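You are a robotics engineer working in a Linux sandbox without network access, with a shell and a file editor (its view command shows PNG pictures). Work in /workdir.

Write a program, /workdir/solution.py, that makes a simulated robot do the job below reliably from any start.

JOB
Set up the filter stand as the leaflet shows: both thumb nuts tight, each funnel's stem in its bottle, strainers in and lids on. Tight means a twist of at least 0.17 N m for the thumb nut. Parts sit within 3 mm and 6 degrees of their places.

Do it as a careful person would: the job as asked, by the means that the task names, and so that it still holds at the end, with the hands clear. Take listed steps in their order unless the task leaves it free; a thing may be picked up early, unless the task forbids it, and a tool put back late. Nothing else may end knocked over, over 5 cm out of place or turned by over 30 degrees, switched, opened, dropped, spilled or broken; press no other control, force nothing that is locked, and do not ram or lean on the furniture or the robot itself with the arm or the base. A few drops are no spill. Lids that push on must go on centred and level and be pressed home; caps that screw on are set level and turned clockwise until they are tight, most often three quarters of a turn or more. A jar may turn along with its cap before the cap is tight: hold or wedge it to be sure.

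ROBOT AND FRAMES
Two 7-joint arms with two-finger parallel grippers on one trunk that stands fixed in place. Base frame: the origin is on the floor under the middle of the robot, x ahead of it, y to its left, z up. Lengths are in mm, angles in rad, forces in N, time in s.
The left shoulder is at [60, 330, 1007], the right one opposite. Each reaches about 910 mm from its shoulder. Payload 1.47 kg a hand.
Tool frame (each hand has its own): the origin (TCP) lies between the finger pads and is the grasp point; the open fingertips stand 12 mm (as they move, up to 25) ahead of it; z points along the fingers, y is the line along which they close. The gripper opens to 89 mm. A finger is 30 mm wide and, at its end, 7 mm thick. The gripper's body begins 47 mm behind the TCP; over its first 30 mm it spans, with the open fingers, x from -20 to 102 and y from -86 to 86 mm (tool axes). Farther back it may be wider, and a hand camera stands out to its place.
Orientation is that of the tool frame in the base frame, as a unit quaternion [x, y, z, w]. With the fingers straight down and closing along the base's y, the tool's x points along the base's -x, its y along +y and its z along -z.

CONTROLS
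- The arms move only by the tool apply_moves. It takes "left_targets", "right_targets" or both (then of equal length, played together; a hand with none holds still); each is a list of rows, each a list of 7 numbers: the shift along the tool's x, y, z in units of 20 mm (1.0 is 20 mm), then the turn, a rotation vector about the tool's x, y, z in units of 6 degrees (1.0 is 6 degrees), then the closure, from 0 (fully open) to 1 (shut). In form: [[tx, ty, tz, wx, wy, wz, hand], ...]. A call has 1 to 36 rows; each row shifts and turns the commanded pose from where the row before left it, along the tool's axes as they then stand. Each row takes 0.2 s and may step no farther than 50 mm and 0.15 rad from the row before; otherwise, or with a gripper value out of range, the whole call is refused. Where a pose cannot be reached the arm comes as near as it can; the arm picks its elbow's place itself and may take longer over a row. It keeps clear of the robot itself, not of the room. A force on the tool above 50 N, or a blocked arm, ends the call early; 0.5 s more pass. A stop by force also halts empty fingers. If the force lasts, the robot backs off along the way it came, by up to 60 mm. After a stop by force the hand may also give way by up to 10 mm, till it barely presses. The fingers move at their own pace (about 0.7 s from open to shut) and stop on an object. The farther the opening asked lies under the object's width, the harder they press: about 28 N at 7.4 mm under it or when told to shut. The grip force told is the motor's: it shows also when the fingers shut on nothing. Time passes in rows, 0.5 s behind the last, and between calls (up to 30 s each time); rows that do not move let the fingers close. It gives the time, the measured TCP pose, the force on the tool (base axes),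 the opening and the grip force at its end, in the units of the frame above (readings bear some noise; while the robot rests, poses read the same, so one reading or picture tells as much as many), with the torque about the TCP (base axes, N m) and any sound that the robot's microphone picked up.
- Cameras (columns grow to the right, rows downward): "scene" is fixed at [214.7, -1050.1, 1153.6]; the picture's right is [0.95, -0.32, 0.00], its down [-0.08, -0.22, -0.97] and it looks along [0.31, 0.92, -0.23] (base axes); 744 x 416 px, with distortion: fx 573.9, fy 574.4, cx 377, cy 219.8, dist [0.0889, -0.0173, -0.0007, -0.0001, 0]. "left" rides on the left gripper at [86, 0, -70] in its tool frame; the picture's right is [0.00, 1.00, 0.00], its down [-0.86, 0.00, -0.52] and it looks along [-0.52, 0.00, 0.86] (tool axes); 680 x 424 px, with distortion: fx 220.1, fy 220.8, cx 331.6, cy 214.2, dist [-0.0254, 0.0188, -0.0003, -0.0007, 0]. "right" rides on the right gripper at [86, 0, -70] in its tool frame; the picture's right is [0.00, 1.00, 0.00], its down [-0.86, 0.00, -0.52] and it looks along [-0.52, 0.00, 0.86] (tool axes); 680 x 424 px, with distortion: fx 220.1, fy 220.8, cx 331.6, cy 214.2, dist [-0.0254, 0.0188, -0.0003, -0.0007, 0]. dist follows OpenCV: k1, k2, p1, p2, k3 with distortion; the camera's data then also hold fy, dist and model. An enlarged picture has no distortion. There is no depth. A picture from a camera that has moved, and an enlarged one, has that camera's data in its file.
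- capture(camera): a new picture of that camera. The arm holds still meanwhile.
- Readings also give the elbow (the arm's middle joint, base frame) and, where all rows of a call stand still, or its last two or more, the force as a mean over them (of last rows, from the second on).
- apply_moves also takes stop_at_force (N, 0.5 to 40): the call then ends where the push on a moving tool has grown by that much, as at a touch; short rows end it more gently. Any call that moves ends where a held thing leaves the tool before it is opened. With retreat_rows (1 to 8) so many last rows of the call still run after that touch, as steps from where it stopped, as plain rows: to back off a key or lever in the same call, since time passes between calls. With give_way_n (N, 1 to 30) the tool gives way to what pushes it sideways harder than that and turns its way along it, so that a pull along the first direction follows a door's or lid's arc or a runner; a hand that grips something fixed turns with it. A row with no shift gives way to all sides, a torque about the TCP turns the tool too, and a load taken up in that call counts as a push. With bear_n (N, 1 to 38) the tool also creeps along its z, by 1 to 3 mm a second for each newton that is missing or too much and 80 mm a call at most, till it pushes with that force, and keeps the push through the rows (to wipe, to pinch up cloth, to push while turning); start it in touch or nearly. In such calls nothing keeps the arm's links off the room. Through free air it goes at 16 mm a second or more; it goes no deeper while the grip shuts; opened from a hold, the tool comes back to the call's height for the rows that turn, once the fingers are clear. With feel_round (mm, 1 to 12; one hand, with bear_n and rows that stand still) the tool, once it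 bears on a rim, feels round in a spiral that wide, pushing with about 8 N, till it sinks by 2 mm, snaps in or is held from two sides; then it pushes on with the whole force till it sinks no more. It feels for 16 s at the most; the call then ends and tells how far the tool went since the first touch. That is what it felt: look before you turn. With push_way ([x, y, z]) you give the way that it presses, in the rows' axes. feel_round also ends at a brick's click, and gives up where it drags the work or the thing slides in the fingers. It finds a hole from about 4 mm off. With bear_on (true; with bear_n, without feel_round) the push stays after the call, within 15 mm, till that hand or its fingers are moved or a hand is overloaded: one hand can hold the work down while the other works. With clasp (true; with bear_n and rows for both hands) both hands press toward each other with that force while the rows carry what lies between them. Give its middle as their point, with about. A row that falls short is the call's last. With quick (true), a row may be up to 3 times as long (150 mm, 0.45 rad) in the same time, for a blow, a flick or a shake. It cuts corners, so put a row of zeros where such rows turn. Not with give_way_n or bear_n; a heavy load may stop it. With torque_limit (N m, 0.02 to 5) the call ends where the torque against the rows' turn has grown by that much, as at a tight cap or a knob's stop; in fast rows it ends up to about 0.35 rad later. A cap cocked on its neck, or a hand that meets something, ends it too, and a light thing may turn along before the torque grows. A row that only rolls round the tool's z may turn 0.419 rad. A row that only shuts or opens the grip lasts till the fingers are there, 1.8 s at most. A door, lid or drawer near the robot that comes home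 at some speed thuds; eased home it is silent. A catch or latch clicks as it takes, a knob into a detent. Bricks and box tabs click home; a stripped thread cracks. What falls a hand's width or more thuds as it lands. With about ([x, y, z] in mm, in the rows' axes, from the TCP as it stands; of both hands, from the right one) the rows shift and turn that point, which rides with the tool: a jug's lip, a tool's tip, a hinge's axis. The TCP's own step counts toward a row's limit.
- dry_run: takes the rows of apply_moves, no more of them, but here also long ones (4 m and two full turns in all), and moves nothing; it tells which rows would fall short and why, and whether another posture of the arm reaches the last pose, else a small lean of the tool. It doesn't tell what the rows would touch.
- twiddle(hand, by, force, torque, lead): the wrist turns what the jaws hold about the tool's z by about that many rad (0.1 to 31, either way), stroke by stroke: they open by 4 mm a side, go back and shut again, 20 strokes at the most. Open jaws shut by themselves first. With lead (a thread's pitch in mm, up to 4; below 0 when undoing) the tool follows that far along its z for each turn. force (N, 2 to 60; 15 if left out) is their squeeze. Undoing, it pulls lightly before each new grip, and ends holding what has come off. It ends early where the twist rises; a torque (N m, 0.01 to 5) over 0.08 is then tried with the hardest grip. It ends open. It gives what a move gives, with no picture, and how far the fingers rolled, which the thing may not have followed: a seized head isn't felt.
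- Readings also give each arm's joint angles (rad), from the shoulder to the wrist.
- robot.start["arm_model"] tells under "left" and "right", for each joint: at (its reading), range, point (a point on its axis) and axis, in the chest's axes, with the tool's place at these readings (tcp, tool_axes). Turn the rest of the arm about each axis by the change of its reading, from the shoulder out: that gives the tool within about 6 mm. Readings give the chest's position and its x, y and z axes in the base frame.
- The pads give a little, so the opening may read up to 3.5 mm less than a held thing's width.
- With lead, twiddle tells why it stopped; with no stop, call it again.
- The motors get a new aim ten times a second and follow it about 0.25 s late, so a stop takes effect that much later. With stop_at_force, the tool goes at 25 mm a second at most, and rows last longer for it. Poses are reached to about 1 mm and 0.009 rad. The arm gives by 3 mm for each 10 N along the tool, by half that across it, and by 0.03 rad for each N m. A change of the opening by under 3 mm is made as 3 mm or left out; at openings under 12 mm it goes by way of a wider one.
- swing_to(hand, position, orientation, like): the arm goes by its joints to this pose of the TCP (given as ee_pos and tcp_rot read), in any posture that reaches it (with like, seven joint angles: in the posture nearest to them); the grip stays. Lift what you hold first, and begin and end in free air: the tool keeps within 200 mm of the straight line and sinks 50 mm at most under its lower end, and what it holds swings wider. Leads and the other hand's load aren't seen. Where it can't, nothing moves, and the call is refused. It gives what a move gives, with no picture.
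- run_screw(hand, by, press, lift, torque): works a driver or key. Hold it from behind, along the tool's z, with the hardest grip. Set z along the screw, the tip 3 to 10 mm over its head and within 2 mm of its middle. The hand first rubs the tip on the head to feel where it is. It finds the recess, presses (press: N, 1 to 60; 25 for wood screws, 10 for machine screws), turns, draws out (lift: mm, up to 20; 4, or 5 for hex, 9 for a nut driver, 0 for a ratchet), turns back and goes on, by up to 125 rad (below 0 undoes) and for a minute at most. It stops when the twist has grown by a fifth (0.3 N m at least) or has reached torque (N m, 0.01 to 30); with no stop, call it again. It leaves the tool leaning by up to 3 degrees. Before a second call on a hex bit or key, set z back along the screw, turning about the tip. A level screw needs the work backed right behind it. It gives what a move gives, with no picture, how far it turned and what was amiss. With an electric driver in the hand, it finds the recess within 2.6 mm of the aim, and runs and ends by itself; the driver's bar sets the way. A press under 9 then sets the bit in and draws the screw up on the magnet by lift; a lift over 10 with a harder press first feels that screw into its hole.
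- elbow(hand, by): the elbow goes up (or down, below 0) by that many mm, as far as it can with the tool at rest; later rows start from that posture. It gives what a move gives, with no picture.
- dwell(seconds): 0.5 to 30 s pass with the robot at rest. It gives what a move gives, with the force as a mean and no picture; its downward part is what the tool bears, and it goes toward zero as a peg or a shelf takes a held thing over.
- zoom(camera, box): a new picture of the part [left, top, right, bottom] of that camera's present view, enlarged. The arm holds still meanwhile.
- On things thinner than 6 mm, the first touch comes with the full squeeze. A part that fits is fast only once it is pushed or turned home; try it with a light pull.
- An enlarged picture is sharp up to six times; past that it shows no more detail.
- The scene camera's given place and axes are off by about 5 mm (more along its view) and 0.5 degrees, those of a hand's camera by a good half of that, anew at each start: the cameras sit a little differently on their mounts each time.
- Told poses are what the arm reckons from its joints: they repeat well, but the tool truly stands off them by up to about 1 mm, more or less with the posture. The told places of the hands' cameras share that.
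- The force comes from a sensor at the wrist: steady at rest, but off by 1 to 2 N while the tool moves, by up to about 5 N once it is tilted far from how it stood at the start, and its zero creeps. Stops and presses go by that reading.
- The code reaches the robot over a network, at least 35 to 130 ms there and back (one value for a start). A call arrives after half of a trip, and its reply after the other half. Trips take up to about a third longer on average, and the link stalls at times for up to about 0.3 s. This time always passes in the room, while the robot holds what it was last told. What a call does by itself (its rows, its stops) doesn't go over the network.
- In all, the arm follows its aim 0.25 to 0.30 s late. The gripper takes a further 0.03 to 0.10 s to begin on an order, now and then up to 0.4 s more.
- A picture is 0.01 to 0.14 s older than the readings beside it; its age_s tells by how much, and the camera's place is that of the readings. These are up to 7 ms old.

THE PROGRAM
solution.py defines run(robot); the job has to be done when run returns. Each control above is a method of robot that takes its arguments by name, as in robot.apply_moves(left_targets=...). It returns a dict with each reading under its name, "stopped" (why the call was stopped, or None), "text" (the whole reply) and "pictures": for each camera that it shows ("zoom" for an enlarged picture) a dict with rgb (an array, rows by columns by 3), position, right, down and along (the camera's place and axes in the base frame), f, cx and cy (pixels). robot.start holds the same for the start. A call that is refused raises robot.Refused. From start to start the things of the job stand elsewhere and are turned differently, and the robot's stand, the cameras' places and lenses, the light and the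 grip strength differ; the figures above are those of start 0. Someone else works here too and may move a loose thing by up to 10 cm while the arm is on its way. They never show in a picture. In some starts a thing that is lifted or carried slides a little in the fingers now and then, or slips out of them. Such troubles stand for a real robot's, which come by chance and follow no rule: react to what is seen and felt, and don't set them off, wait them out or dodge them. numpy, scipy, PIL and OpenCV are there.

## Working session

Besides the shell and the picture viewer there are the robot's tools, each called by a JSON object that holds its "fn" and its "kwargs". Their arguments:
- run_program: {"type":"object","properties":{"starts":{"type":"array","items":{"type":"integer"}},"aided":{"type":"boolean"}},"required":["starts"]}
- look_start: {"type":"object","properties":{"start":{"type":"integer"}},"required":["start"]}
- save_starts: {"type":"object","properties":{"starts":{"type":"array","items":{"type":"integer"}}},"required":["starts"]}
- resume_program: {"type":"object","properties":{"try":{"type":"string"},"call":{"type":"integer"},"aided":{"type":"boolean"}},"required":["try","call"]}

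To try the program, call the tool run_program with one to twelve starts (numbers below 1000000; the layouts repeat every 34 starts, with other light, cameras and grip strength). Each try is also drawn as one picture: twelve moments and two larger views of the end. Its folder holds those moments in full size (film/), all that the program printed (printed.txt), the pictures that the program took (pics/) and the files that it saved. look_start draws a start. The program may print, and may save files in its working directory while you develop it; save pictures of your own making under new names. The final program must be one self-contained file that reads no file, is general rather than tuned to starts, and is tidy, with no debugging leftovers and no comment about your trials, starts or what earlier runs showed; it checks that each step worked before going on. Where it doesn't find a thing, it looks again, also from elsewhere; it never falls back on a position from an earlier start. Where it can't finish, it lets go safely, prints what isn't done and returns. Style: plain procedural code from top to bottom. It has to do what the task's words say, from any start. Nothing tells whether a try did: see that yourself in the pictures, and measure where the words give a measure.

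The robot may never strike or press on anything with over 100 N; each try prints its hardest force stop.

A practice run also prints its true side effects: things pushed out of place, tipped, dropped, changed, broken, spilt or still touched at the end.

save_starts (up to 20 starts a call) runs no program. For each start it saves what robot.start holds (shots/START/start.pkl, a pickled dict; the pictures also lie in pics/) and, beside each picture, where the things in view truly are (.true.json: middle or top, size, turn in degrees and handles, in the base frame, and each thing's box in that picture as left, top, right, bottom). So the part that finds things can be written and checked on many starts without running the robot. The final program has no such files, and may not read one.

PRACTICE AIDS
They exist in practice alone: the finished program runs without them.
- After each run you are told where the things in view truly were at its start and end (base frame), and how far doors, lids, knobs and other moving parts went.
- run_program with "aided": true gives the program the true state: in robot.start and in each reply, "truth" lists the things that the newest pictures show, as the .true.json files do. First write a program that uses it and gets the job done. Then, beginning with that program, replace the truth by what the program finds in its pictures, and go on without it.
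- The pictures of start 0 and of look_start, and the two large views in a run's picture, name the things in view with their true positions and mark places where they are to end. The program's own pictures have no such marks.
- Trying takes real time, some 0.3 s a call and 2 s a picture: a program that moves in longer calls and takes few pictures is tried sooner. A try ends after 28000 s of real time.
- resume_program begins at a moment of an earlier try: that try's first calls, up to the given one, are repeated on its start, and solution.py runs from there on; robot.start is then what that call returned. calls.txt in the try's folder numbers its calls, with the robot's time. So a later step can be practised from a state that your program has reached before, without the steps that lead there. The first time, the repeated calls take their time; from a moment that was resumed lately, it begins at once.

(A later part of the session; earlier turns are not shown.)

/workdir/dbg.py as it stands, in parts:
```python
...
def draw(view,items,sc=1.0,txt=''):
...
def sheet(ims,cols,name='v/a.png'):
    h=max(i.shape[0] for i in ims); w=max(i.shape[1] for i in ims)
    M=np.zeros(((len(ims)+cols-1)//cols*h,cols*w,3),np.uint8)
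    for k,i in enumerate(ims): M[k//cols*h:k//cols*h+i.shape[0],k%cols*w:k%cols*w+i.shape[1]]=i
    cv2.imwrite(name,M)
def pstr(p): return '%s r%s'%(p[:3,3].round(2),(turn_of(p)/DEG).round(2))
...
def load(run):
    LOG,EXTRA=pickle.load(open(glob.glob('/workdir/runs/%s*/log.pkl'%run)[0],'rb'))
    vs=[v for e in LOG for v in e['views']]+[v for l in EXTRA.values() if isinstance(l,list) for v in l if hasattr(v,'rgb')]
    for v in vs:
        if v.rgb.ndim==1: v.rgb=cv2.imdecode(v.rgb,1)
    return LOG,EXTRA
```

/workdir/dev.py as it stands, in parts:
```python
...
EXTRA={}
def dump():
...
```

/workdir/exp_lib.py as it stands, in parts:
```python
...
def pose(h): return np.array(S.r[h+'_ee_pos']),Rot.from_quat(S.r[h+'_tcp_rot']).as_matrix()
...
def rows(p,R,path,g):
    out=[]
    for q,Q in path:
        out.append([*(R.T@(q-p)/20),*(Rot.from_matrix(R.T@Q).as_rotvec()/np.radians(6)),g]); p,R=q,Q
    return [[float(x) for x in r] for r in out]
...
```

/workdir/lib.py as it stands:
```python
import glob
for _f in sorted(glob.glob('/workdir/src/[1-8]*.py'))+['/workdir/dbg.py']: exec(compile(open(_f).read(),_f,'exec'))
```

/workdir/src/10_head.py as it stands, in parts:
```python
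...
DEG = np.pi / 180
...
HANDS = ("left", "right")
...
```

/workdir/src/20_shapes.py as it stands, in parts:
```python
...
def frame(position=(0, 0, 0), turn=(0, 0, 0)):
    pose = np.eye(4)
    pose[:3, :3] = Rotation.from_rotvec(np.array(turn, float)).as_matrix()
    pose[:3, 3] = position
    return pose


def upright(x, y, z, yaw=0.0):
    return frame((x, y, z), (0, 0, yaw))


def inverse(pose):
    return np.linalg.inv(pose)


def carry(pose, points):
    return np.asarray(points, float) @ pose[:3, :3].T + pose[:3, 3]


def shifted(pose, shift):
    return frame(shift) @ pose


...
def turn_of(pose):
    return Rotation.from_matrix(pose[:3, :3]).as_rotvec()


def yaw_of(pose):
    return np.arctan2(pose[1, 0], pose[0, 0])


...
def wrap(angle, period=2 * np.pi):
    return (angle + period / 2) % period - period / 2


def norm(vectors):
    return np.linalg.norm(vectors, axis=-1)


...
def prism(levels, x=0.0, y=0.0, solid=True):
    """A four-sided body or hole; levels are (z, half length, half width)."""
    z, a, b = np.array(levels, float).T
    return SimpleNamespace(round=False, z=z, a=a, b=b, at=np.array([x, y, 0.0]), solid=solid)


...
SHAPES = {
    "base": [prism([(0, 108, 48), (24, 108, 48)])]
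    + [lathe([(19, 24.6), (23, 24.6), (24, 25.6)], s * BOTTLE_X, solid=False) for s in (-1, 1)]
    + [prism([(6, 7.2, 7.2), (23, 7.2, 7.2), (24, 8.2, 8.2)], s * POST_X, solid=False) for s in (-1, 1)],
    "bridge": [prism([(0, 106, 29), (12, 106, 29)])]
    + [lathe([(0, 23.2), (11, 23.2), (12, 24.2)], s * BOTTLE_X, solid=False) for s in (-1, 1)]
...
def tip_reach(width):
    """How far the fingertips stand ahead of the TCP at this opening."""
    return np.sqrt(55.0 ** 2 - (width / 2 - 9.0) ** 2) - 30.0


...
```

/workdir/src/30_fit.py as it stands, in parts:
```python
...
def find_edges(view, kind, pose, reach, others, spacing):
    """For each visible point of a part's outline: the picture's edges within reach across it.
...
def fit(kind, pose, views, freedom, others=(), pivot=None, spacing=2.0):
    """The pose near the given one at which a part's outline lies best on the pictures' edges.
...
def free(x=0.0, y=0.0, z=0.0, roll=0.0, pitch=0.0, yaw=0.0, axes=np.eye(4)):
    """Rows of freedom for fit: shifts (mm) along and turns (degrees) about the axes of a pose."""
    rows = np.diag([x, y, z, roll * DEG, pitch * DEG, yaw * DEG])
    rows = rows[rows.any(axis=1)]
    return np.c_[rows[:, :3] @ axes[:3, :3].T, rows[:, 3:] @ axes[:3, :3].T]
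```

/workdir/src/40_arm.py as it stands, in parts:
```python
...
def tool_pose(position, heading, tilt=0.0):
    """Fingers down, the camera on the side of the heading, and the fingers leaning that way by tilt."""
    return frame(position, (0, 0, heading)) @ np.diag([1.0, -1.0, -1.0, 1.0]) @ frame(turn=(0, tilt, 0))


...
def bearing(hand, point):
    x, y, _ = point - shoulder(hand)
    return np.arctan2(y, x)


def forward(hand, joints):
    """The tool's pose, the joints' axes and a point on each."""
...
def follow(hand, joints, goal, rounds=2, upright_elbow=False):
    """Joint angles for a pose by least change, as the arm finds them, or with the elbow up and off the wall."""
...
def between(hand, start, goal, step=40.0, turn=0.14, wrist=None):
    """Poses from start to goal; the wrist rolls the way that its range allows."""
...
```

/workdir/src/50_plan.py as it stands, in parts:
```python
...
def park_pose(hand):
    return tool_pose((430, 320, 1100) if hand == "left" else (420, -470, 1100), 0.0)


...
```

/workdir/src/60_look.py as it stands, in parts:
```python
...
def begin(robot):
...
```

```bash
cd /workdir
cat > t4.py <<'E'
from lib import *
_,E=load('008_start0')
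sheet([v.rgb[...,::-1] for v in E['fingers'][:6]],2)
sheet([cv2.resize(v.rgb[...,::-1],None,fx=.7,fy=.7,interpolation=cv2.INTER_AREA) for v in E['survey']],3,'v/b.png')
E
python3 t4.py; python3 - <<'E'
import pickle
for s in range(34):
    d=pickle.load(open(f'/workdir/shots/{s}/start.pkl','rb'))
    print(s,d['left_ee_pos'],d['left_elbow'],d['right_ee_pos'],d['left_tcp_rot'])
E
```

```text
0 [475.4, 243.9, 992.0] [69.0, 352.0, 1304.0] [349.8, -606.3, 1046.6] [0.001, 1.0, 0.0, 0.0]
1 [436.6, 153.3, 1026.9] [57.9, 348.0, 1304.1] [416.5, -201.3, 1051.5] [0.001, 1.0, 0.0, 0.0]
2 [392.7, 244.8, 1068.2] [11.9, 433.9, 1282.1] [507.4, -31.4, 1012.7] [0.0, 1.0, 0.0, 0.0]
3 [382.4, 260.5, 1093.8] [1.8, 441.0, 1277.1] [437.1, -153.0, 1049.9] [0.0, 1.0, -0.001, 0.0]
4 [441.4, 140.3, 1011.6] [66.9, 338.9, 1304.1] [424.8, -183.7, 1079.0] [0.0, 1.0, 0.0, 0.0]
5 [412.3, 209.3, 1051.0] [21.1, 378.9, 1298.0] [407.9, -218.3, 1086.1] [0.001, 1.0, 0.001, -0.001]
6 [371.1, 276.9, 1085.2] [60.0, 540.2, 1218.0] [505.0, -85.8, 1031.0] [0.0, 1.0, 0.0, 0.0]
7 [412.5, 210.4, 1093.6] [24.9, 384.0, 1298.0] [381.5, -88.3, 1083.3] [0.0, 1.0, 0.0, 0.0]
8 [374.4, 112.4, 1081.8] [39.8, 376.8, 1300.0] [339.8, -616.4, 1084.6] [0.001, 1.0, 0.0, 0.0]
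9 [398.4, 235.5, 1063.3] [1.1, 391.1, 1292.0] [509.6, -225.9, 992.3] [0.0, 1.0, 0.0, 0.0]
10 [421.7, 334.0, 1068.0] [49.1, 521.0, 1235.1] [457.2, -68.9, 1037.6] [0.001, 1.0, 0.0, 0.0]
11 [436.6, 152.9, 994.4] [61.0, 345.2, 1303.9] [447.4, -220.3, 1003.5] [0.0, 1.0, 0.0, 0.0]
12 [435.5, 156.1, 1064.8] [66.0, 370.0, 1301.9] [560.0, -292.9, 1008.1] [0.0, 1.0, 0.0, 0.0]
13 [356.4, 162.8, 1093.2] [25.1, 426.1, 1287.1] [421.4, -191.5, 1087.1] [0.0, 1.0, 0.0, 0.0]
14 [545.8, 347.3, 1018.5] [135.9, 224.9, 1274.9] [509.2, -102.6, 1030.8] [0.002, 1.0, 0.0, 0.001]
15 [375.9, 109.8, 1092.7] [34.9, 363.9, 1301.9] [398.1, -236.8, 1064.1] [0.0, 1.0, 0.0, 0.0]
16 [431.0, 168.8, 995.8] [52.0, 353.1, 1304.2] [408.9, -216.5, 1034.4] [0.0, 1.0, 0.0, 0.0]
17 [405.6, 223.4, 1085.0] [82.1, 489.9, 1257.0] [454.5, -87.0, 1037.0] [0.0, 1.0, 0.0, 0.0]
18 [430.2, 171.3, 1015.2] [48.0, 356.9, 1303.1] [458.4, -179.5, 1010.6] [-0.001, 1.0, -0.001, 0.0]
19 [438.1, 149.3, 1057.8] [60.0, 346.0, 1304.1] [406.9, -219.8, 1070.7] [0.0, 1.0, 0.0, -0.001]
20 [437.0, 241.4, 1038.1] [62.1, 444.9, 1281.2] [369.2, -129.8, 1091.5] [-0.002, 1.0, 0.0, 0.0]
21 [437.8, 150.8, 1029.5] [58.9, 345.9, 1303.8] [420.7, -192.8, 1087.9] [0.0, 1.0, 0.0, 0.0]
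22 [362.1, 148.5, 1080.6] [36.1, 419.0, 1290.0] [419.1, -196.2, 1035.8] [0.0, 1.0, 0.001, -0.001]
23 [441.1, 140.7, 1006.3] [67.1, 339.0, 1304.0] [472.3, -251.2, 1010.3] [-0.001, 1.0, 0.0, 0.0]
24 [383.6, 258.8, 1093.1] [-5.0, 424.2, 1281.9] [493.7, -609.8, 989.2] [0.0, 1.0, 0.001, -0.001]
25 [381.9, 86.6, 1088.9] [51.1, 355.0, 1304.1] [476.8, -315.3, 1026.5] [0.0, 1.0, 0.0, 0.0]
26 [480.6, 233.1, 996.9] [113.0, 446.9, 1275.1] [406.0, -222.9, 1068.6] [-0.001, 1.0, 0.0, 0.001]
27 [423.2, 187.3, 1071.7] [35.0, 366.1, 1300.8] [416.8, -200.5, 1060.0] [0.0, 1.0, 0.0, 0.001]
28 [403.6, 350.3, 1048.0] [17.1, 518.2, 1233.0] [448.0, -116.7, 1028.9] [0.0, 1.0, 0.001, 0.001]
29 [407.6, 218.2, 1089.7] [15.1, 380.8, 1297.0] [434.8, -157.9, 1046.7] [0.001, 1.0, 0.0, 0.0]
30 [428.8, 174.3, 1007.6] [47.0, 358.0, 1302.9] [438.0, -152.2, 1065.4] [0.0, 1.0, 0.0, 0.0]
31 [442.1, 137.2, 1043.9] [70.0, 345.1, 1304.0] [400.4, -232.6, 1045.8] [0.0, 1.0, 0.0, -0.001]
32 [364.6, 141.8, 1085.6] [8.1, 374.0, 1297.1] [377.6, -268.6, 1069.8] [0.001, 1.0, 0.0, 0.0]
33 [414.3, 205.9, 1040.1] [23.1, 377.0, 1299.0] [437.0, -151.9, 1025.8] [0.001, 1.0, 0.0, 0.0]
```

View /workdir/v/a.png

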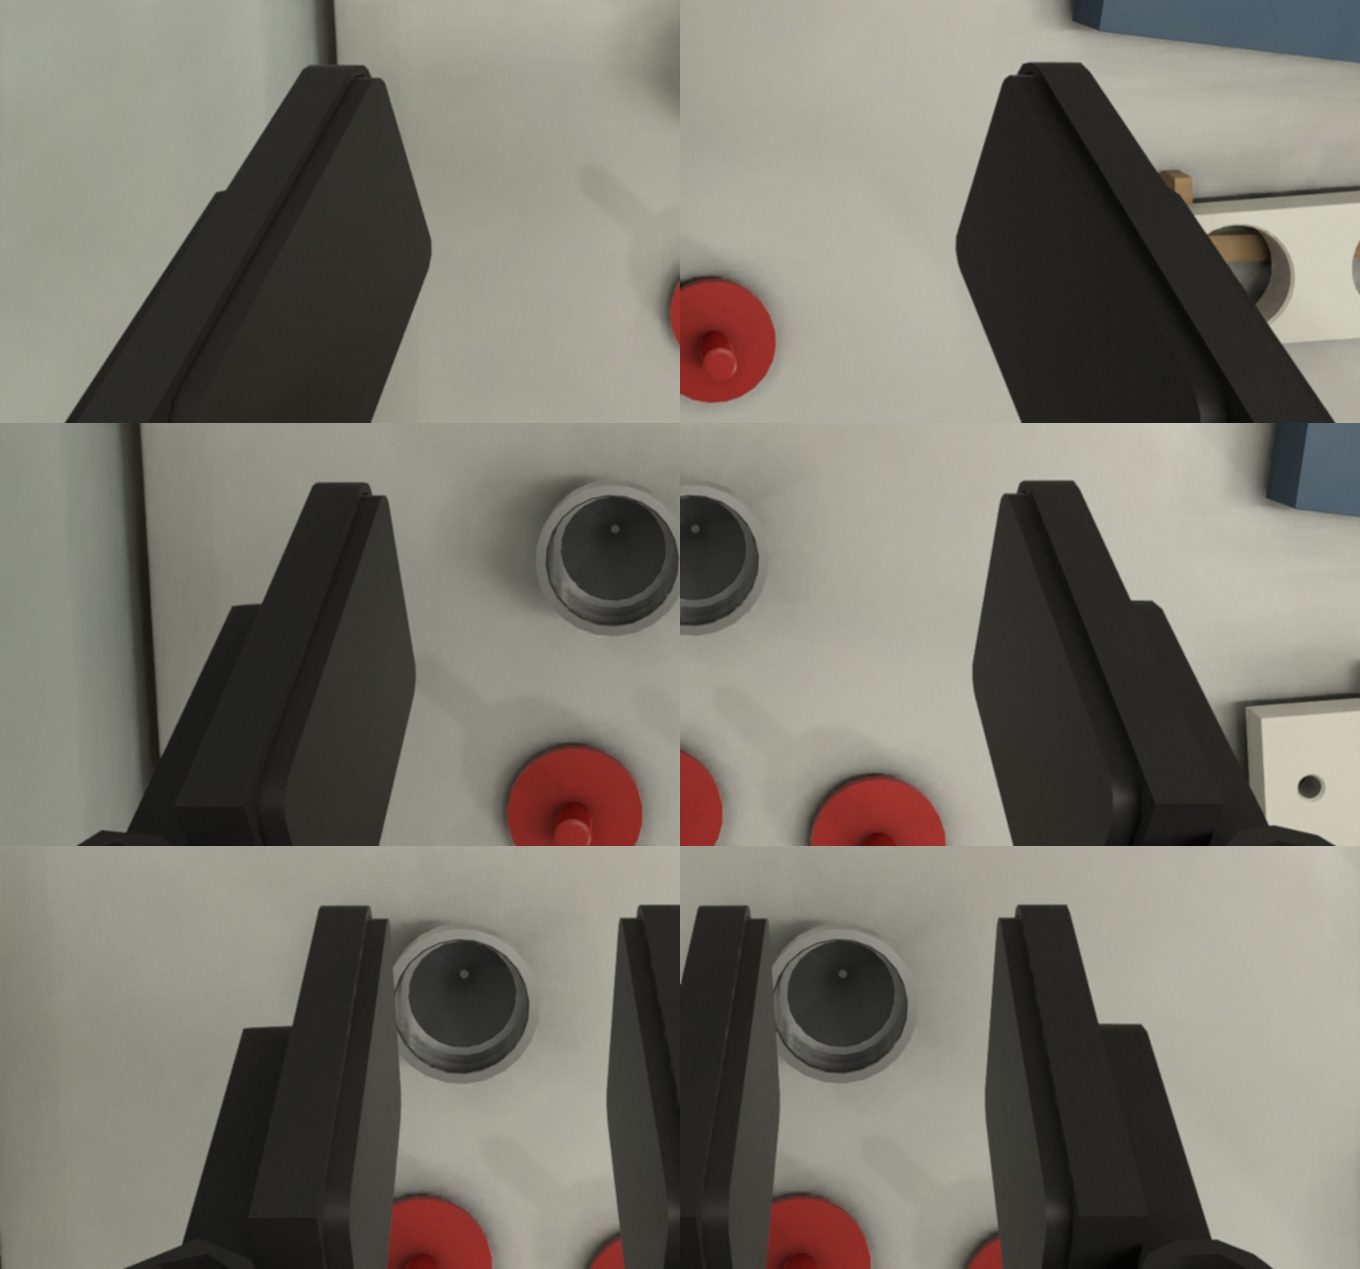

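View /workdir/v/b.png

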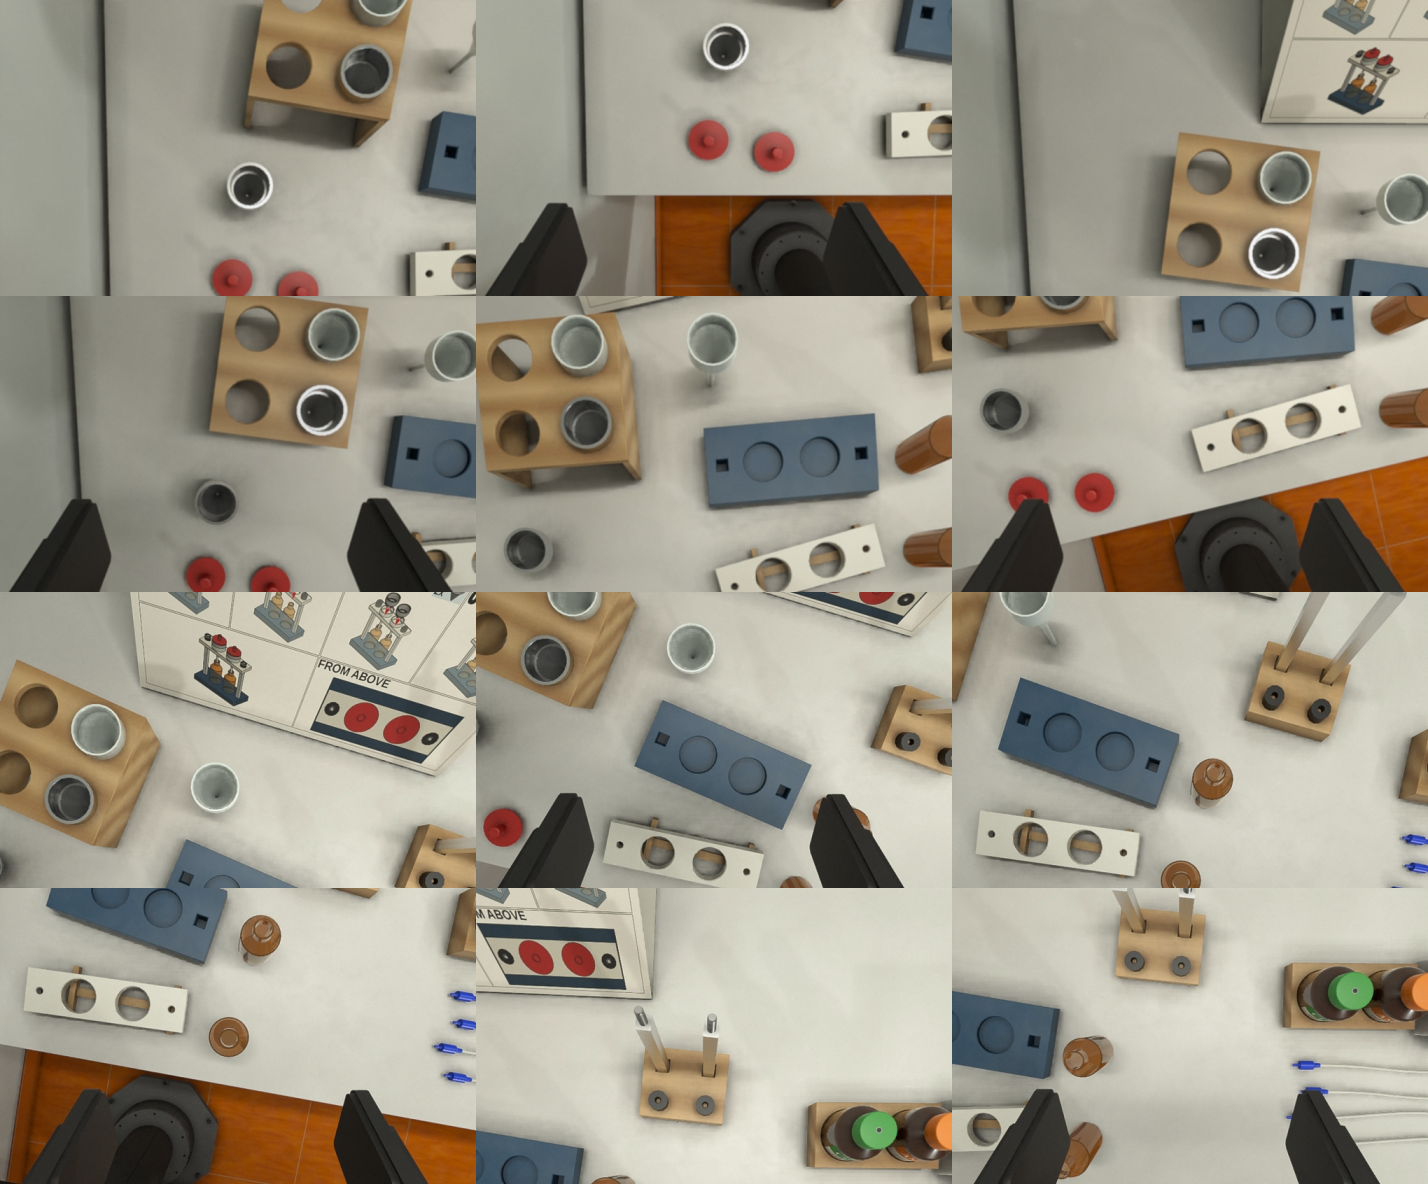

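```bash
cd /workdir && cat > t5.py <<'E'
from lib import *
import pickle
_outline=outline
G=dict(a=0.5,b=14,c=14.3,d=0.5,e=15,f=7)
def lines(w,g,sides=(-1,1)):
    h,t=w/2,tip_reach(w); L=[]
    for s in sides:
        L+=[((-10,s*h,t-g['a']),(10,s*h,t-g['a'])),((-g['b'],s*h,t-20),(-g['b'],s*h,t-5)),((g['c'],s*(h+3),t-g['d']),(g['c'],s*(h+6),t-g['d'])),((g['e'],s*(h+g['f']),t-3),(g['e'],s*(h+g['f']),t-12))]
    return np.array(L,float)
W={}
def outline(kind,eye,spacing):
    if kind not in W: return _outline(kind,eye,spacing)
    P=[];D=[]
    for p,q in W[kind]:
        n=max(6,int(norm(q-p)/spacing)); P.append(p+np.outer((np.arange(n)+.5)/n,q-p)); D.append(np.tile((q-p)/norm(q-p),(n,1)))
    return np.vstack(P),np.vstack(D)
SHAPES['f']=[prism([(0,50,50),(20,50,50)])]
data=[];ims=[]
for s in (0,1,3,10,16,32,33):
    _,E=load('008_start%d/../008_start%d'%(s,s)) if 0 else load('008_start%d/'%s+'.')
    for h in HANDS:
        F=[v for v in E['fingers'] if v.hand==h]
        if not F: continue
        rec=dict(s=s,h=h,obs=[],base=[v for v in E['base'] if v.hand==h],mount=E['start']['mount'][h],truth=E['truth']['t'])
        for k in range(3):
            vs=F[2*k:2*k+2]; T=vs[0].tool
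            for v in vs: v.tool=None
            W['f']=lines(vs[0].width,G)
            p,sc,n=fit('f',T,vs,free(5,5,6,0.6,0.6,0.6,T),spacing=1.0,pivot=carry(T,(0,0,10)))
            p,sc,n=fit('f',p,vs,free(1,1,1,1,1,1,T),spacing=1.0,pivot=carry(T,(0,0,10)))
            print(s,h,vs[0].width,pstr(inverse(T)@p),round(sc,2),n)
            for v,side in zip(vs,(-1,1)):
                for j,ln in enumerate(lines(v.width,G,(side,))):
                    W['g']=[ln]; r=find_edges(v,'g',p,1.0,(),0.3)
                    if r is None: continue
                    P,ac,off,w,px=r; kk=(w*np.exp(-0.5*(off/0.6)**2)).argmax(1); i=np.arange(len(P)); ok=(w[i,kk]>0.75)&(abs(off[i,kk])<1)
                    Q=(P+ac*off[i,kk][:,None])[ok]; ray=carry(inverse(v.pose),Q); ray/=norm(ray)[:,None]
                    rec['obs'].append((k,v.width,side,j,ray,inverse(T)@v.told))
                if s==0 and h=='left': ims.append(draw(v,[('f',p)]))
        data.append(rec)
sheet(ims,2)
for r in data:
    for v in r['base']: v.slopes=None
pickle.dump(data,open('/tmp/fing.pkl','wb'))
E
sed -i "s#glob.glob('/workdir/runs/%s\*/log.pkl'%run)\[0\]#(glob.glob('/workdir/runs/%s/log.pkl'%run)+glob.glob('/workdir/runs/%s*/log.pkl'%run))[0]#" dbg.py; sed -i "s#_,E=load.*#_,E=load('008_start%d'%s)#" t5.py; python3 t5.py
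```

```text
0 left 88.8 [-0.05 -3.98  6.76] r[-0.03  0.31 -0.46] 0.26 147.0Traceback (most recent call last):
  File "/workdir/t5.py", line 34, in <module>
    W['g']=[ln]; r=find_edges(v,'g',p,1.0,(),0.3)
                   ~~~~~~~~~~^^^^^^^^^^^^^^^^^^^^
  File "/workdir/src/30_fit.py", line 63, in find_edges
    points, ways = outline(kind, carry(inverse(pose), view.pose[:3, 3]), spacing)
                   ~~~~~~~^^^^^^^^^^^^^^^^^^^^^^^^^^^^^^^^^^^^^^^^^^^^^^^^^^^^^^^
  File "/workdir/src/20_shapes.py", line 120, in outline
    for body in SHAPES[kind]:
                ~~~~~~^^^^^^
KeyError: 'g'
```

```bash
cd /workdir && sed -i "1s#.*#exec(open('/workdir/lib.py').read())#" t5.py && python3 t5.py
```

```text
0 left 88.8 [ 3.17  1.36 -5.29] r[ 0.1   0.71 -0.26] 0.62 100.0
0 left 56.0 [ 3.01  1.36 -5.  ] r[ 0.09  0.57 -0.15] 0.73 100.0
0 left 24.0 [ 3.2   1.32 -5.05] r[-0.    0.17 -0.19] 0.81 191.0
0 right 88.8 [-3.94  0.18  3.37] r[-0.42  0.58  0.05] 0.55 100.0
0 right 56.0 [-4.47  0.15  3.98] r[-0.46  0.5   0.04] 0.6 100.0
0 right 24.0 [-4.16  0.23  3.69] r[-0.39  0.27 -0.06] 0.77 198.0
1 left 88.9 [ 2.15 -1.68 -8.68] r[0.05 0.37 0.2 ] 0.66 95.0
1 left 56.1 [ 1.87 -1.88 -8.35] r[-0.22  0.48  0.12] 0.69 96.0
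1 left 24.0 [ 2.22 -1.85 -8.62] r[-0.14  0.09  0.08] 0.88 180.0
1 right 88.9 [-2.48 -2.46  2.32] r[-0.37  0.39  0.18] 0.59 100.0
1 right 56.1 [-2.93 -2.4   2.81] r[-0.39  0.53  0.04] 0.58 100.0
1 right 24.0 [-2.75 -2.33  2.6 ] r[-0.27  0.22 -0.01] 0.73 191.0
3 left 88.9 [-3.83  0.76  2.31] r[-0.01  0.34  0.3 ] 0.66 100.0
3 left 56.2 [-4.27  0.52  3.  ] r[-0.34  0.7   0.36] 0.67 100.0
3 left 24.1 [-4.13  0.5   2.92] r[-0.42  0.42  0.21] 0.7 195.0
3 right 88.9 [ 0.17  2.65 -3.65] r[-0.06  0.47 -0.13] 0.49 100.0
3 right 56.2 [-0.52  2.74 -2.8 ] r[ 0.1   0.51 -0.08] 0.62 100.0
3 right 24.1 [-0.41  2.78 -2.9 ] r[ 0.08  0.25 -0.14] 0.82 188.0
10 left 88.7 [ 0.86  0.31 -0.47] r[-0.01  0.64  0.01] 0.59 100.0
10 left 55.9 [ 0.61  0.23 -0.15] r[-0.06  0.62  0.  ] 0.64 100.0
10 left 24.0 [0.25 0.29 0.49] r[0.22 0.54 0.04] 0.63 194.0
10 right 88.7 [-4.33  1.1   4.11] r[-0.2   0.52 -0.08] 0.52 100.0
10 right 55.9 [-4.62  1.18  4.47] r[-0.19  0.59 -0.22] 0.67 100.0
10 right 24.0 [-4.53  1.16  4.51] r[-0.21  0.24 -0.19] 0.83 194.0
16 left 88.8 [ 1.6   1.54 -0.69] r[0.1  0.67 0.1 ] 0.59 100.0
16 left 56.1 [ 1.23  1.54 -0.22] r[0.04 0.6  0.08] 0.68 100.0
16 left 24.1 [ 1.1   1.48 -0.01] r[-0.1   0.33  0.04] 0.8 191.0
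32 left 88.8 [ 1.73  0.06 -5.93] r[-0.04  0.56  0.06] 0.58 100.0
32 left 56.0 [ 1.59  0.06 -5.64] r[-0.04  0.36  0.15] 0.67 100.0
32 left 24.0 [ 1.73  0.04 -5.68] r[-0.06  0.1   0.16] 0.82 183.0
33 left 88.8 [-0.96  2.23 -0.46] r[0.23 0.57 0.15] 0.61 100.0
33 left 56.0 [-1.17  2.27 -0.19] r[0.26 0.48 0.12] 0.67 100.0
33 left 24.0 [-1.1   2.21 -0.25] r[0.18 0.2  0.17] 0.83 190.0
33 right 88.8 [-0.55  0.03 -2.9 ] r[-0.24  0.36 -0.05] 0.6 100.0
33 right 56.0 [-0.89  0.21 -2.59] r[-0.03  0.55 -0.11] 0.67 100.0
33 right 24.0 [-0.81  0.22 -2.59] r[-0.03  0.27 -0.11] 0.8 187.0
```

```bash
cd /workdir && cat > t6.py <<'E'
exec(open('/workdir/lib.py').read())
data=pickle.load(open('/tmp/fing.pkl','rb'))
def lines(w,g,k,s):
    h,t=w/2+g[8],tip_reach(w)+(0,g[6],g[7])[k]; a,b,c,d,e,f=g[:6]
    return np.array([((-10,s*h,t-a),(10,s*h,t-a)),((-b,s*h,t-20),(-b,s*h,t-5)),((c,s*(h+3),t-d),(c,s*(h+6),t-d)),((e,s*(h+f),t-3),(e,s*(h+f),t-12))],float)
def fres(r,g,corr,ks=(0,1,2),fs=0):
    out=[]
    for k,w,s,j,ray,mount in r['obs']:
        if k not in ks or len(ray)<3: continue
        cam=mount@corr; p,q=lines(w,g,k,s)[j]; n=np.cross(p-cam[:3,3],q-cam[:3,3]); n/=norm(n)
        e=((ray*(1+fs,1+fs,1))@cam[:3,:3].T)@n*130
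        out.append(e/0.04*np.sqrt(4/len(e)))
    return np.concatenate(out)
g0=np.array([0.5,14,14.3,0.5,15,7,0,0,0]); gs=np.array([1,1,1,.01,.01,1,1,1,.3])
def C(x): return frame(x[:3],x[3:6]*DEG)
def f1(x):
    return np.concatenate([np.r_[fres(r,x[:9],C(x[9+6*i:])),x[9+6*i:12+6*i]/(3,3,6),x[12+6*i:15+6*i]/0.3] for i,r in enumerate(data)]+[(x[:9]-g0)/gs])
R=optimize.least_squares(f1,np.r_[g0,np.zeros(6*len(data))],loss='soft_l1')
g=R.x[:9]; print('geom',g.round(2),'rms',np.median(abs(R.fun)))
for i,r in enumerate(data):
    x=R.x[9+6*i:15+6*i]; r['corr']=C(x); r['x']=x
    d=[]
    for k in range(3):
        y=optimize.least_squares(lambda y:np.r_[fres(r,g,C(y),(k,)),y[:3]/(3,3,6),y[3:]/0.3],x,loss='soft_l1').x
        D=r['mount']@C(y)@inverse(C(x))@inverse(r['mount']); d.append(np.r_[carry(D,(0,0,15))-(0,0,15),turn_of(D)/DEG].round(2))
    print(r['s'],r['h'][0],x.round(2),'|',*d)
# base check
for r in data:
    t=[t for t in r['truth'] if t['name']=='filter stand base'][0]; p0=upright(*t['centre'][:2],740,t['yaw']*DEG)
    for v in r['base']: v.pose=v.told@r['corr']
    o=[]
    for k in range(3):
        p,sc,n=fit('base',p0,r['base'][2*k:2*k+2],free(3,3,3,0,0,1)); o.append(np.r_[(p-p0)[:3,3],wrap(yaw_of(p)-yaw_of(p0))/DEG,sc].round(2))
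    print(r['s'],r['h'][0],*o)
    for v in r['base']: v.slopes=None
pickle.dump((data,g),open('/tmp/fing2.pkl','wb'))
E
python3 t6.py
```

```text
geom [ 0.58 15.55 13.88  0.5  15.    6.96  0.27  0.29 -0.01] rms 0.19589264400731216
0 l [-1.24  1.01  6.26  0.33  0.    0.2 ] | [-0.03  0.   -0.01 -0.01 -0.13  0.01] [ 0.03 -0.01 -0.01  0.   -0.05 -0.02] [-0.08  0.01  0.08  0.04 -0.09  0.  ]
0 r [ 0.58 -0.04 -5.18  0.63 -0.45 -0.14] | [-0.15 -0.    0.04  0.02 -0.42  0.05] [ 0.13  0.06 -0.21  0.17 -0.59 -0.  ] [-0.1  -0.02  0.12 -0.04 -0.59 -0.02]
1 l [ 1.95 -1.54  8.54  0.41 -0.12 -0.19] | [-0.08 -0.03 -0.04 -0.07 -0.34 -0.06] [ 0.04 -0.01 -0.03  0.01 -0.45 -0.06] [-0.18  0.    0.23 -0.02 -0.17 -0.  ]
1 r [ 2.91  0.32 -3.46  0.5  -0.33 -0.14] | [-0.14  0.02 -0.02  0.03 -0.5   0.04] [ 0.03  0.02 -0.11  0.09 -0.56  0.  ] [-0.13 -0.03  0.19 -0.07 -0.61  0.02]
3 l [-0.52 -0.67 -4.12  0.49 -0.15 -0.46] | [-0.21  0.01  0.1  -0.01 -0.63  0.05] [ 0.11  0.   -0.22  0.01 -0.63 -0.01] [ 0.07  0.   -0.11  0.01 -0.66 -0.01]
3 r [-2.57  0.18  2.54  0.88 -0.03  0.26] | [-0.3   0.02  0.13  0.19 -0.91  0.16] [ 0.2   0.04 -0.35  0.04 -1.01  0.02] [ 0.04 -0.01 -0.1  -0.06 -0.78 -0.07]
10 l [-0.19  2.02  0.79  0.59 -0.03 -0.02] | [-0.07 -0.05 -0.   -0.01 -0.27 -0.03] [ 0.02 -0.   -0.02 -0.08 -0.34 -0.09] [ 0.03  0.   -0.1  -0.37 -0.54 -0.11]
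10 r [-0.57 -0.78 -5.76  0.23 -0.27  0.12] | [-0.06  0.03 -0.03  0.09 -0.27  0.08] [-0.01  0.    0.01  0.03 -0.21  0.04] [-0.   -0.   -0.01 -0.02 -0.17 -0.04]
16 l [-1.77  3.06  1.12  0.88  0.11 -0.05] | [-0.18  0.01  0.04 -0.02 -0.61 -0.  ] [ 0.02 -0.01 -0.12  0.01 -0.78  0.01] [ 0.15  0.01 -0.2   0.14 -0.93  0.01]
32 l [-0.27  0.02  5.87  0.64  0.05 -0.17] | [-0.06 -0.01 -0.03 -0.01 -0.25 -0.02] [ 0.01 -0.01 -0.01 -0.02 -0.28 -0.02] [-0.1   0.01  0.11  0.02 -0.3  -0.01]
33 l [-2.92  1.   -0.3   0.87  0.35 -0.02] | [-0.11 -0.03 -0.02 -0.09 -0.43 -0.09] [ 0.01 -0.01 -0.05 -0.04 -0.56 -0.05] [-0.07  0.01  0.11 -0.   -0.71  0.04]
33 r [-0.07 -0.86  2.09  0.44 -0.05  0.11] | [-0.1   0.03 -0.04  0.09 -0.42  0.08] [ 0.    0.01 -0.    0.   -0.43  0.03] [-0.08 -0.    0.11 -0.01 -0.4  -0.02]
0 l [ 0.13  0.88 -2.25 -0.01  0.67] [ 1.08  0.82 -1.81 -0.11  0.58] [ 0.45  1.51 -2.43 -0.09  0.68]
0 r [ 1.25  0.13 -1.7  -0.13  0.58] [ 1.12  2.26 -0.78 -0.05  0.61] [-1.13  1.5  -2.03 -0.08  0.66]
1 l [-1.07  0.16 -2.59  0.34  0.55] [-1.18  0.36 -2.03  0.39  0.7 ] [-2.69 -0.56 -2.34  0.31  0.51]
1 r [-1.61  0.29 -1.75  0.34  0.54] [-2.41  0.31 -1.84  0.29  0.67] [-2.93 -1.16 -2.24  0.35  0.55]
3 l [ 0.99 -1.81 -1.36 -0.09  0.65] [ 3.72 -0.48  0.08 -0.21  0.65] [ 1.28  1.85 -1.45 -0.3   0.66]
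3 r [ 3.75 -1.17 -1.24 -0.14  0.5 ] [ 3.29  3.57 -0.24 -0.29  0.57] [-0.85  2.35 -1.6  -0.37  0.46]
10 l [-0.64 -2.31 -2.4  -0.53  0.51] [ 2.22 -1.61 -1.37 -0.64  0.64] [ 0.52  0.37 -2.66 -0.58  0.49]
10 r [ 1.37 -0.59 -1.96 -0.32  0.5 ] [ 1.27  1.42 -1.49 -0.46  0.61] [ 0.19  0.91 -2.55 -0.58  0.61]
16 l [-0.54 -1.   -1.81  0.52  0.56] [ 2.53 -1.02 -0.37  0.25  0.58] [ 1.86  1.93 -1.39  0.14  0.62]
32 l [-0.3  -1.63 -0.67  0.22  0.51] [ 1.59 -1.62 -0.4   0.04  0.56] [ 1.13  0.15 -2.63 -0.06  0.62]
33 l [ 0.25 -2.24 -2.28  0.27  0.63] [ 4.01 -2.35 -0.6   0.31  0.61] [ 2.93  1.14 -2.67  0.26  0.63]
33 r [ 2.77 -1.34 -1.93  0.3   0.48] [ 3.94  2.27 -0.47  0.31  0.63] [ 0.48  2.01 -1.81  0.25  0.51]
```

```bash
cd /workdir && cat > t7.py <<'E'
exec(open('/workdir/lib.py').read())
src=open('t6.py').read(); exec(src[src.index('def lines'):src.index('def f1')])
data,g=pickle.load(open('/tmp/fing2.pkl','rb'))
from scipy.sparse import lil_matrix
starts=sorted({r['s'] for r in data}); P0={}
for r in data:
    t=[t for t in r['truth'] if t['name']=='filter stand base'][0]; p0=upright(*t['centre'][:2],740,t['yaw']*DEG); P0[r['s']]=p0
    r['B']=[]
    for k in range(3):
        vs=r['base'][2*k:2*k+2]
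        p,sc,n=fit('base',p0,vs,free(5,5,4,0.7,0.7,1)); rows=[]
        for v in vs:
            P,ac,off,w,px=find_edges(v,'base',p,1.0,(),3.0); L=carry(inverse(p),P); eye=carry(inverse(p),v.pose[:3,3])
            kk=(w*np.exp(-0.5*(off/0.5)**2)).argmax(1); i=np.arange(len(P)); ok=(w[i,kk]>0.6)&(abs(off[i,kk])<0.8)
            ex,ey=abs(L[:,0])>107.9,abs(L[:,1])>47.9
            ok&=(ex^ey)&((L[:,2]>23.9))
            side=np.where(ex,np.sign(L[:,0])*eye[0]-108,np.sign(L[:,1])*eye[1]-48)
            ok&=(side<0)|(side>25)
            ray=carry(inverse(v.pose),P+ac*off[i,kk][:,None]); ray/=norm(ray)[:,None]
            rows.append((L[ok],ex[ok],ray[ok])); v.slopes=None
        r['B'].append((vs[0].told,*[np.concatenate(c) for c in zip(*rows)]))
def bres(B,corr,pose,dims,err,fs):
    told,L,ex,ray=B; cam=inverse(pose)@shifted(told,err)@corr
    L=L*(dims/(108,48,24)); way=np.where(ex[:,None],(0,1.,0),(1.,0,0)); n=np.cross(L-cam[:3,3],way); n/=norm(n)[:,None]
    return (((ray*(1+fs,1+fs,1))@cam[:3,:3].T)*n).sum(1)*norm(L-cam[:3,3])/0.1*np.sqrt(12/len(L))
gs=np.array([3,3,3,3,3,1,1,1,.3]); N=16
def f(x,i):
    r=data[i]; y=x[12+3*len(starts)+N*i:][:N]; b=x[12+3*starts.index(r['s']):][:3]; pose=P0[r['s']]@upright(b[0],b[1],0,b[2]*DEG)
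    return np.concatenate([fres(r,x[:9],C(y),fs=y[15])*0.3,y[:3]/(3,3,6),y[3:6]/0.3,y[6:15]/0.4,y[15:]/FS,b/(.4,.4,.4)/1.4]+[bres(B,C(y),pose,x[9:12],y[6+3*k:9+3*k],y[15]) for k,B in enumerate(r['B'])])
def F(x): return np.concatenate([f(x,i) for i in range(len(data))]+[(x[:9]-g0)/gs,(x[9:12]-(108,48,24))/(.01,.3,.01)])
FS=1e-5
x=np.r_[g,108,48,24,np.zeros(3*len(starts)),np.concatenate([np.r_[r['x'],np.zeros(10)] for r in data])]
S=lil_matrix((len(F(x)),len(x))); S[:,:12]=1; row=0
for i,r in enumerate(data):
    n=len(f(x,i)); a=12+3*len(starts)+N*i; S[row:row+n,a:a+N]=1; a=12+3*starts.index(r['s']); S[row:row+n,a:a+3]=1; row+=n
def gn(x):
    from scipy.optimize._numdiff import approx_derivative, group_columns
    G=group_columns(S.tocsr())
    for it in range(6):
        r=F(x); J=approx_derivative(F,x,method='2-point',abs_step=1e-6,sparsity=(S.tocsr(),G)).toarray(); w=1/np.sqrt(1+r**2/4)
        x=x-np.linalg.solve((J.T*w)@J,(J.T*w)@r)
    return x
for FS in (1e-5,0.005):
    x=gn(x); print('cost',(F(x)**2).sum(),'geom',x[:12].round(2)); print(x[12:12+3*len(starts)].round(2))
    for i,r in enumerate(data):
        y=x[12+3*len(starts)+N*i:][:N]; print(r['s'],r['h'][0],y[:6].round(2),y[6:15].round(1),'%.4f'%y[15])
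E
python3 t7.py
```

```text
cost 925.2634607110117 geom [  1.94  14.51  14.11   0.96  16.02   6.92   0.22   0.22  -0.04 108.    47.91  24.  ]
[-0.97 -0.03 -0.06  2.32  0.51  0.41  0.75 -0.87 -0.16 -0.14  0.45 -0.5   0.59 -0.33  0.19  0.53  0.17  0.01 -0.91  1.24  0.33]
0 l [-1.33  0.21  4.88 -0.06  0.05  0.19] [-0.  -0.5  0.5 -0.  -0.3  0.4 -0.2 -0.1  0.3] 0.0000
0 r [ 0.34 -1.1  -6.46  0.15 -0.34 -0.12] [-0.5  0.3 -0.2  0.1 -0.2 -0.4  0.6 -0.   0. ] -0.0000
1 l [ 1.75 -2.44  7.21 -0.01 -0.03 -0.19] [-0.1 -0.5 -0.2  0.2 -0.7  0.7  0.4  1.   0.6] 0.0000
1 r [ 2.68 -0.51 -4.86  0.13 -0.24 -0.17] [-0.3 -0.4  0.2  0.9  0.2  0.5  0.4  1.2  0.4] 0.0000
3 l [-0.74 -2.27 -5.18 -0.25 -0.05 -0.45] [-0.3  0.5 -0.8 -0.4  0.1 -1.   0.3  0.1 -1.1] -0.0000
3 r [-3.12 -1.74  1.6  -0.08  0.24  0.25] [-0.7 -0.2 -0.3  0.1 -0.6 -0.4 -0.2 -0.3 -0.2] -0.0000
10 l [-0.18  0.57 -0.47 -0.13 -0.04 -0.03] [0.4 0.7 0.2 0.2 0.7 0.7 0.1 1.  1. ] 0.0000
10 r [-0.65 -2.   -7.01 -0.33 -0.23  0.15] [-0.2 -0.3  0.3 -0.  -0.6  0.4 -0.8 -0.6  0.2] 0.0000
16 l [-1.33  1.43 -0.03  0.08 -0.09 -0.03] [-0.3  0.2 -0.2 -0.3 -0.4 -0.4  0.4 -0.  -0.7] -0.0000
32 l [-0.26 -1.03  4.61  0.12  0.05 -0.18] [ 0.1  0.1 -0.4  0.   0.2 -0.7 -0.2 -0.1  0.4] -0.0000
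33 l [-2.7  -0.72 -1.39  0.03  0.25 -0.01] [-0.1  0.6 -0.3 -0.3  0.6 -0.3 -0.1  0.1 -0.1] -0.0000
33 r [-0.21 -2.59  1.03 -0.42  0.01  0.11] [-0.1 -0.3 -0.1 -0.1 -0.4 -0.1 -0.6 -0.4  0.2] -0.0000
cost 884.7298501003805 geom [  1.99  14.45  14.14   0.97  16.09   6.92   0.23   0.23  -0.04 108.    47.9   24.  ]
[-0.97 -0.02 -0.06  2.2   0.53  0.41  0.74 -0.86 -0.16 -0.18  0.45 -0.5   0.59 -0.32  0.19  0.5   0.13  0.01 -0.91  1.24  0.33]
0 l [-1.32  0.16  4.92 -0.06  0.04  0.19] [ 0.  -0.4  0.4 -0.  -0.3  0.2 -0.3 -0.2  0.2] 0.0010
0 r [ 0.34 -1.13 -6.8   0.15 -0.34 -0.12] [-0.5  0.3  0.   0.2 -0.2 -0.1  0.5  0.   0.2] -0.0021
1 l [ 1.75 -2.48  7.55 -0.01 -0.03 -0.19] [-0.2 -0.3 -0.3  0.2 -0.7  0.   0.3  0.7  0.1] 0.0039
1 r [ 2.68 -0.56 -4.72  0.12 -0.24 -0.17] [-0.2 -0.3 -0.1  1.   0.2  0.2  0.5  1.   0.1] 0.0017
3 l [-0.75 -2.26 -5.96 -0.24 -0.05 -0.45] [-0.4  0.3 -0.2 -0.4  0.1 -0.1  0.4  0.3 -0.4] -0.0057
3 r [-3.12 -1.77  1.38 -0.08  0.24  0.25] [-0.6 -0.2 -0.2  0.1 -0.7 -0.3 -0.2 -0.2 -0.1] -0.0013
10 l [-0.18  0.51 -0.32 -0.14 -0.04 -0.04] [ 0.5  0.9 -0.1  0.2  0.7  0.4  0.   0.9  0.7] 0.0018
10 r [-0.63 -2.   -6.88 -0.31 -0.24  0.15] [-0.3 -0.2  0.1 -0.  -0.7  0.1 -0.6 -0.8  0. ] 0.0017
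16 l [-1.33  1.39 -0.14  0.07 -0.09 -0.03] [-0.3  0.2 -0.2 -0.3 -0.4 -0.4  0.4 -0.  -0.7] -0.0004
32 l [-0.28 -1.1   4.32  0.1   0.06 -0.18] [-0.  -0.1 -0.3  0.1  0.2 -0.4 -0.2  0.1  0.5] -0.0020
33 l [-2.69 -0.76 -1.69  0.03  0.25 -0.01] [-0.1  0.5 -0.1 -0.3  0.6 -0.1 -0.   0.2  0. ] -0.0019
33 r [-0.2  -2.6   0.74 -0.41  0.01  0.11] [-0.1 -0.3  0.1 -0.1 -0.5  0.1 -0.6 -0.4  0.4] -0.0018
```

```bash
cd /workdir
cat > t8.py <<'E'
exec(open('/workdir/lib.py').read())
d=pickle.load(open('shots/16/start.pkl','rb'))
begin(SimpleNamespace(start=d))
def sim(h,j,goal):
    j=np.array(j); s=forward(h,j)[0]
    for p in between(h,s,goal,30):
        j=follow(h,j,p); _,ax,pt=forward(h,j); print(p[:3,3].round(),j.round(2),pt[3].round(),ax[3].round(2))
sim('left',[0.08,-0.39,0.4,2.31,0.05,0.72,0.22],park_pose('left'))
print(d['left_elbow'],forward('left',np.array(d['left_joint angles']))[2].round())
p=np.array([640,290,1060.]);print()
sim('left',[-0.33,-0.71,0.27,2.54,0.29,0.82,-0.23],tool_pose(p,0.5*bearing('left',p),28*DEG))
print(d['arm_model']['left']['range'])
E
python3 t8.py; head -20 runs/008_start16/calls.txt | cut -c1-200
```

```text
[ 473.  138. 1064.] [ 0.07 -0.41  0.35  2.29  0.07  0.83  0.18] [ -14.  317. 1295.] [0.38 0.91 0.14]
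[ 467.  164. 1070.] [ 0.06 -0.43  0.31  2.27  0.08  0.93  0.15] [ -18.  319. 1294.] [0.33 0.93 0.13]
[ 461.  190. 1075.] [ 0.04 -0.44  0.27  2.24  0.08  1.03  0.12] [ -19.  319. 1294.] [0.28 0.95 0.11]
[ 455.  216. 1080.] [ 0.02 -0.44  0.23  2.2   0.07  1.13  0.1 ] [ -18.  320. 1294.] [0.23 0.97 0.1 ]
[ 449.  242. 1085.] [-0.   -0.43  0.19  2.16  0.07  1.22  0.07] [ -15.  320. 1295.] [0.17 0.98 0.08]
[ 442.  268. 1090.] [-0.02 -0.41  0.15  2.12  0.06  1.31  0.05] [ -10.  320. 1296.] [0.12 0.99 0.06]
[ 436.  294. 1095.] [-0.05 -0.39  0.12  2.07  0.04  1.4   0.02] [  -3.  321. 1298.] [0.06 1.   0.04]
[ 430.  320. 1100.] [-0.07 -0.36  0.08  2.02  0.03  1.48 -0.  ] [   6.  322. 1300.] [0.   1.   0.03]
[52.0, 353.1, 1304.2] [[  60.  330. 1007.]
 [  60.  330. 1007.]
 [   5.  374. 1291.]
 [  52.  353. 1304.]
 [ 363.  203. 1243.]
 [ 363.  203. 1243.]
 [ 431.  169. 1146.]]

[ 476.  325. 1060.] [-0.35 -0.61  0.31  2.47  0.28  0.78 -0.21] [ -53.  273. 1277.] [-0.09  0.98  0.17]
[ 503.  319. 1060.] [-0.36 -0.5   0.34  2.4   0.26  0.74 -0.18] [ -26.  278. 1288.] [-0.06  0.98  0.16]
[ 531.  314. 1060.] [-0.39 -0.41  0.38  2.33  0.23  0.72 -0.15] [   2.  285. 1296.] [-0.03  0.99  0.15]
[ 558.  308. 1060.] [-0.41 -0.31  0.42  2.24  0.19  0.7  -0.11] [  29.  293. 1301.] [-0.01  0.99  0.12]
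[ 585.  302. 1060.] [-0.43 -0.21  0.46  2.16  0.13  0.69 -0.06] [  57.  303. 1304.] [0.02 1.   0.09]
[ 613.  296. 1060.] [-0.45 -0.11  0.5   2.06  0.06  0.69 -0.01] [  84.  314. 1303.] [0.05 1.   0.05]
[ 640.  290. 1060.] [-0.45 -0.    0.53  1.96 -0.03  0.69  0.06] [ 112.  326. 1300.] [0.07 1.   0.  ]
[[-3.05433, 3.05433], [-2.02458, 2.05949], [-3.05433, 3.05433], [-0.05236, 3.15905], [-3.05433, 3.05433], [-1.65806, 3.10669], [-3.05433, 3.05433]]
1 5.4 s apply_moves
2 6.8 s swing_to
3 12.1 s apply_moves
4 13.8 s swing_to
5 14.8 s apply_moves
6 16.4 s apply_moves
7 16.5 s capture
8 16.5 s zoom
9 16.6 s zoom
10 18.8 s apply_moves
11 20.7 s swing_to
12 20.8 s capture
13 20.9 s zoom
14 20.9 s zoom
15 22.1 s apply_moves
16 22.2 s zoom
17 22.2 s zoom
18 23.8 s apply_moves
19 23.9 s zoom
20 23.9 s zoom
```

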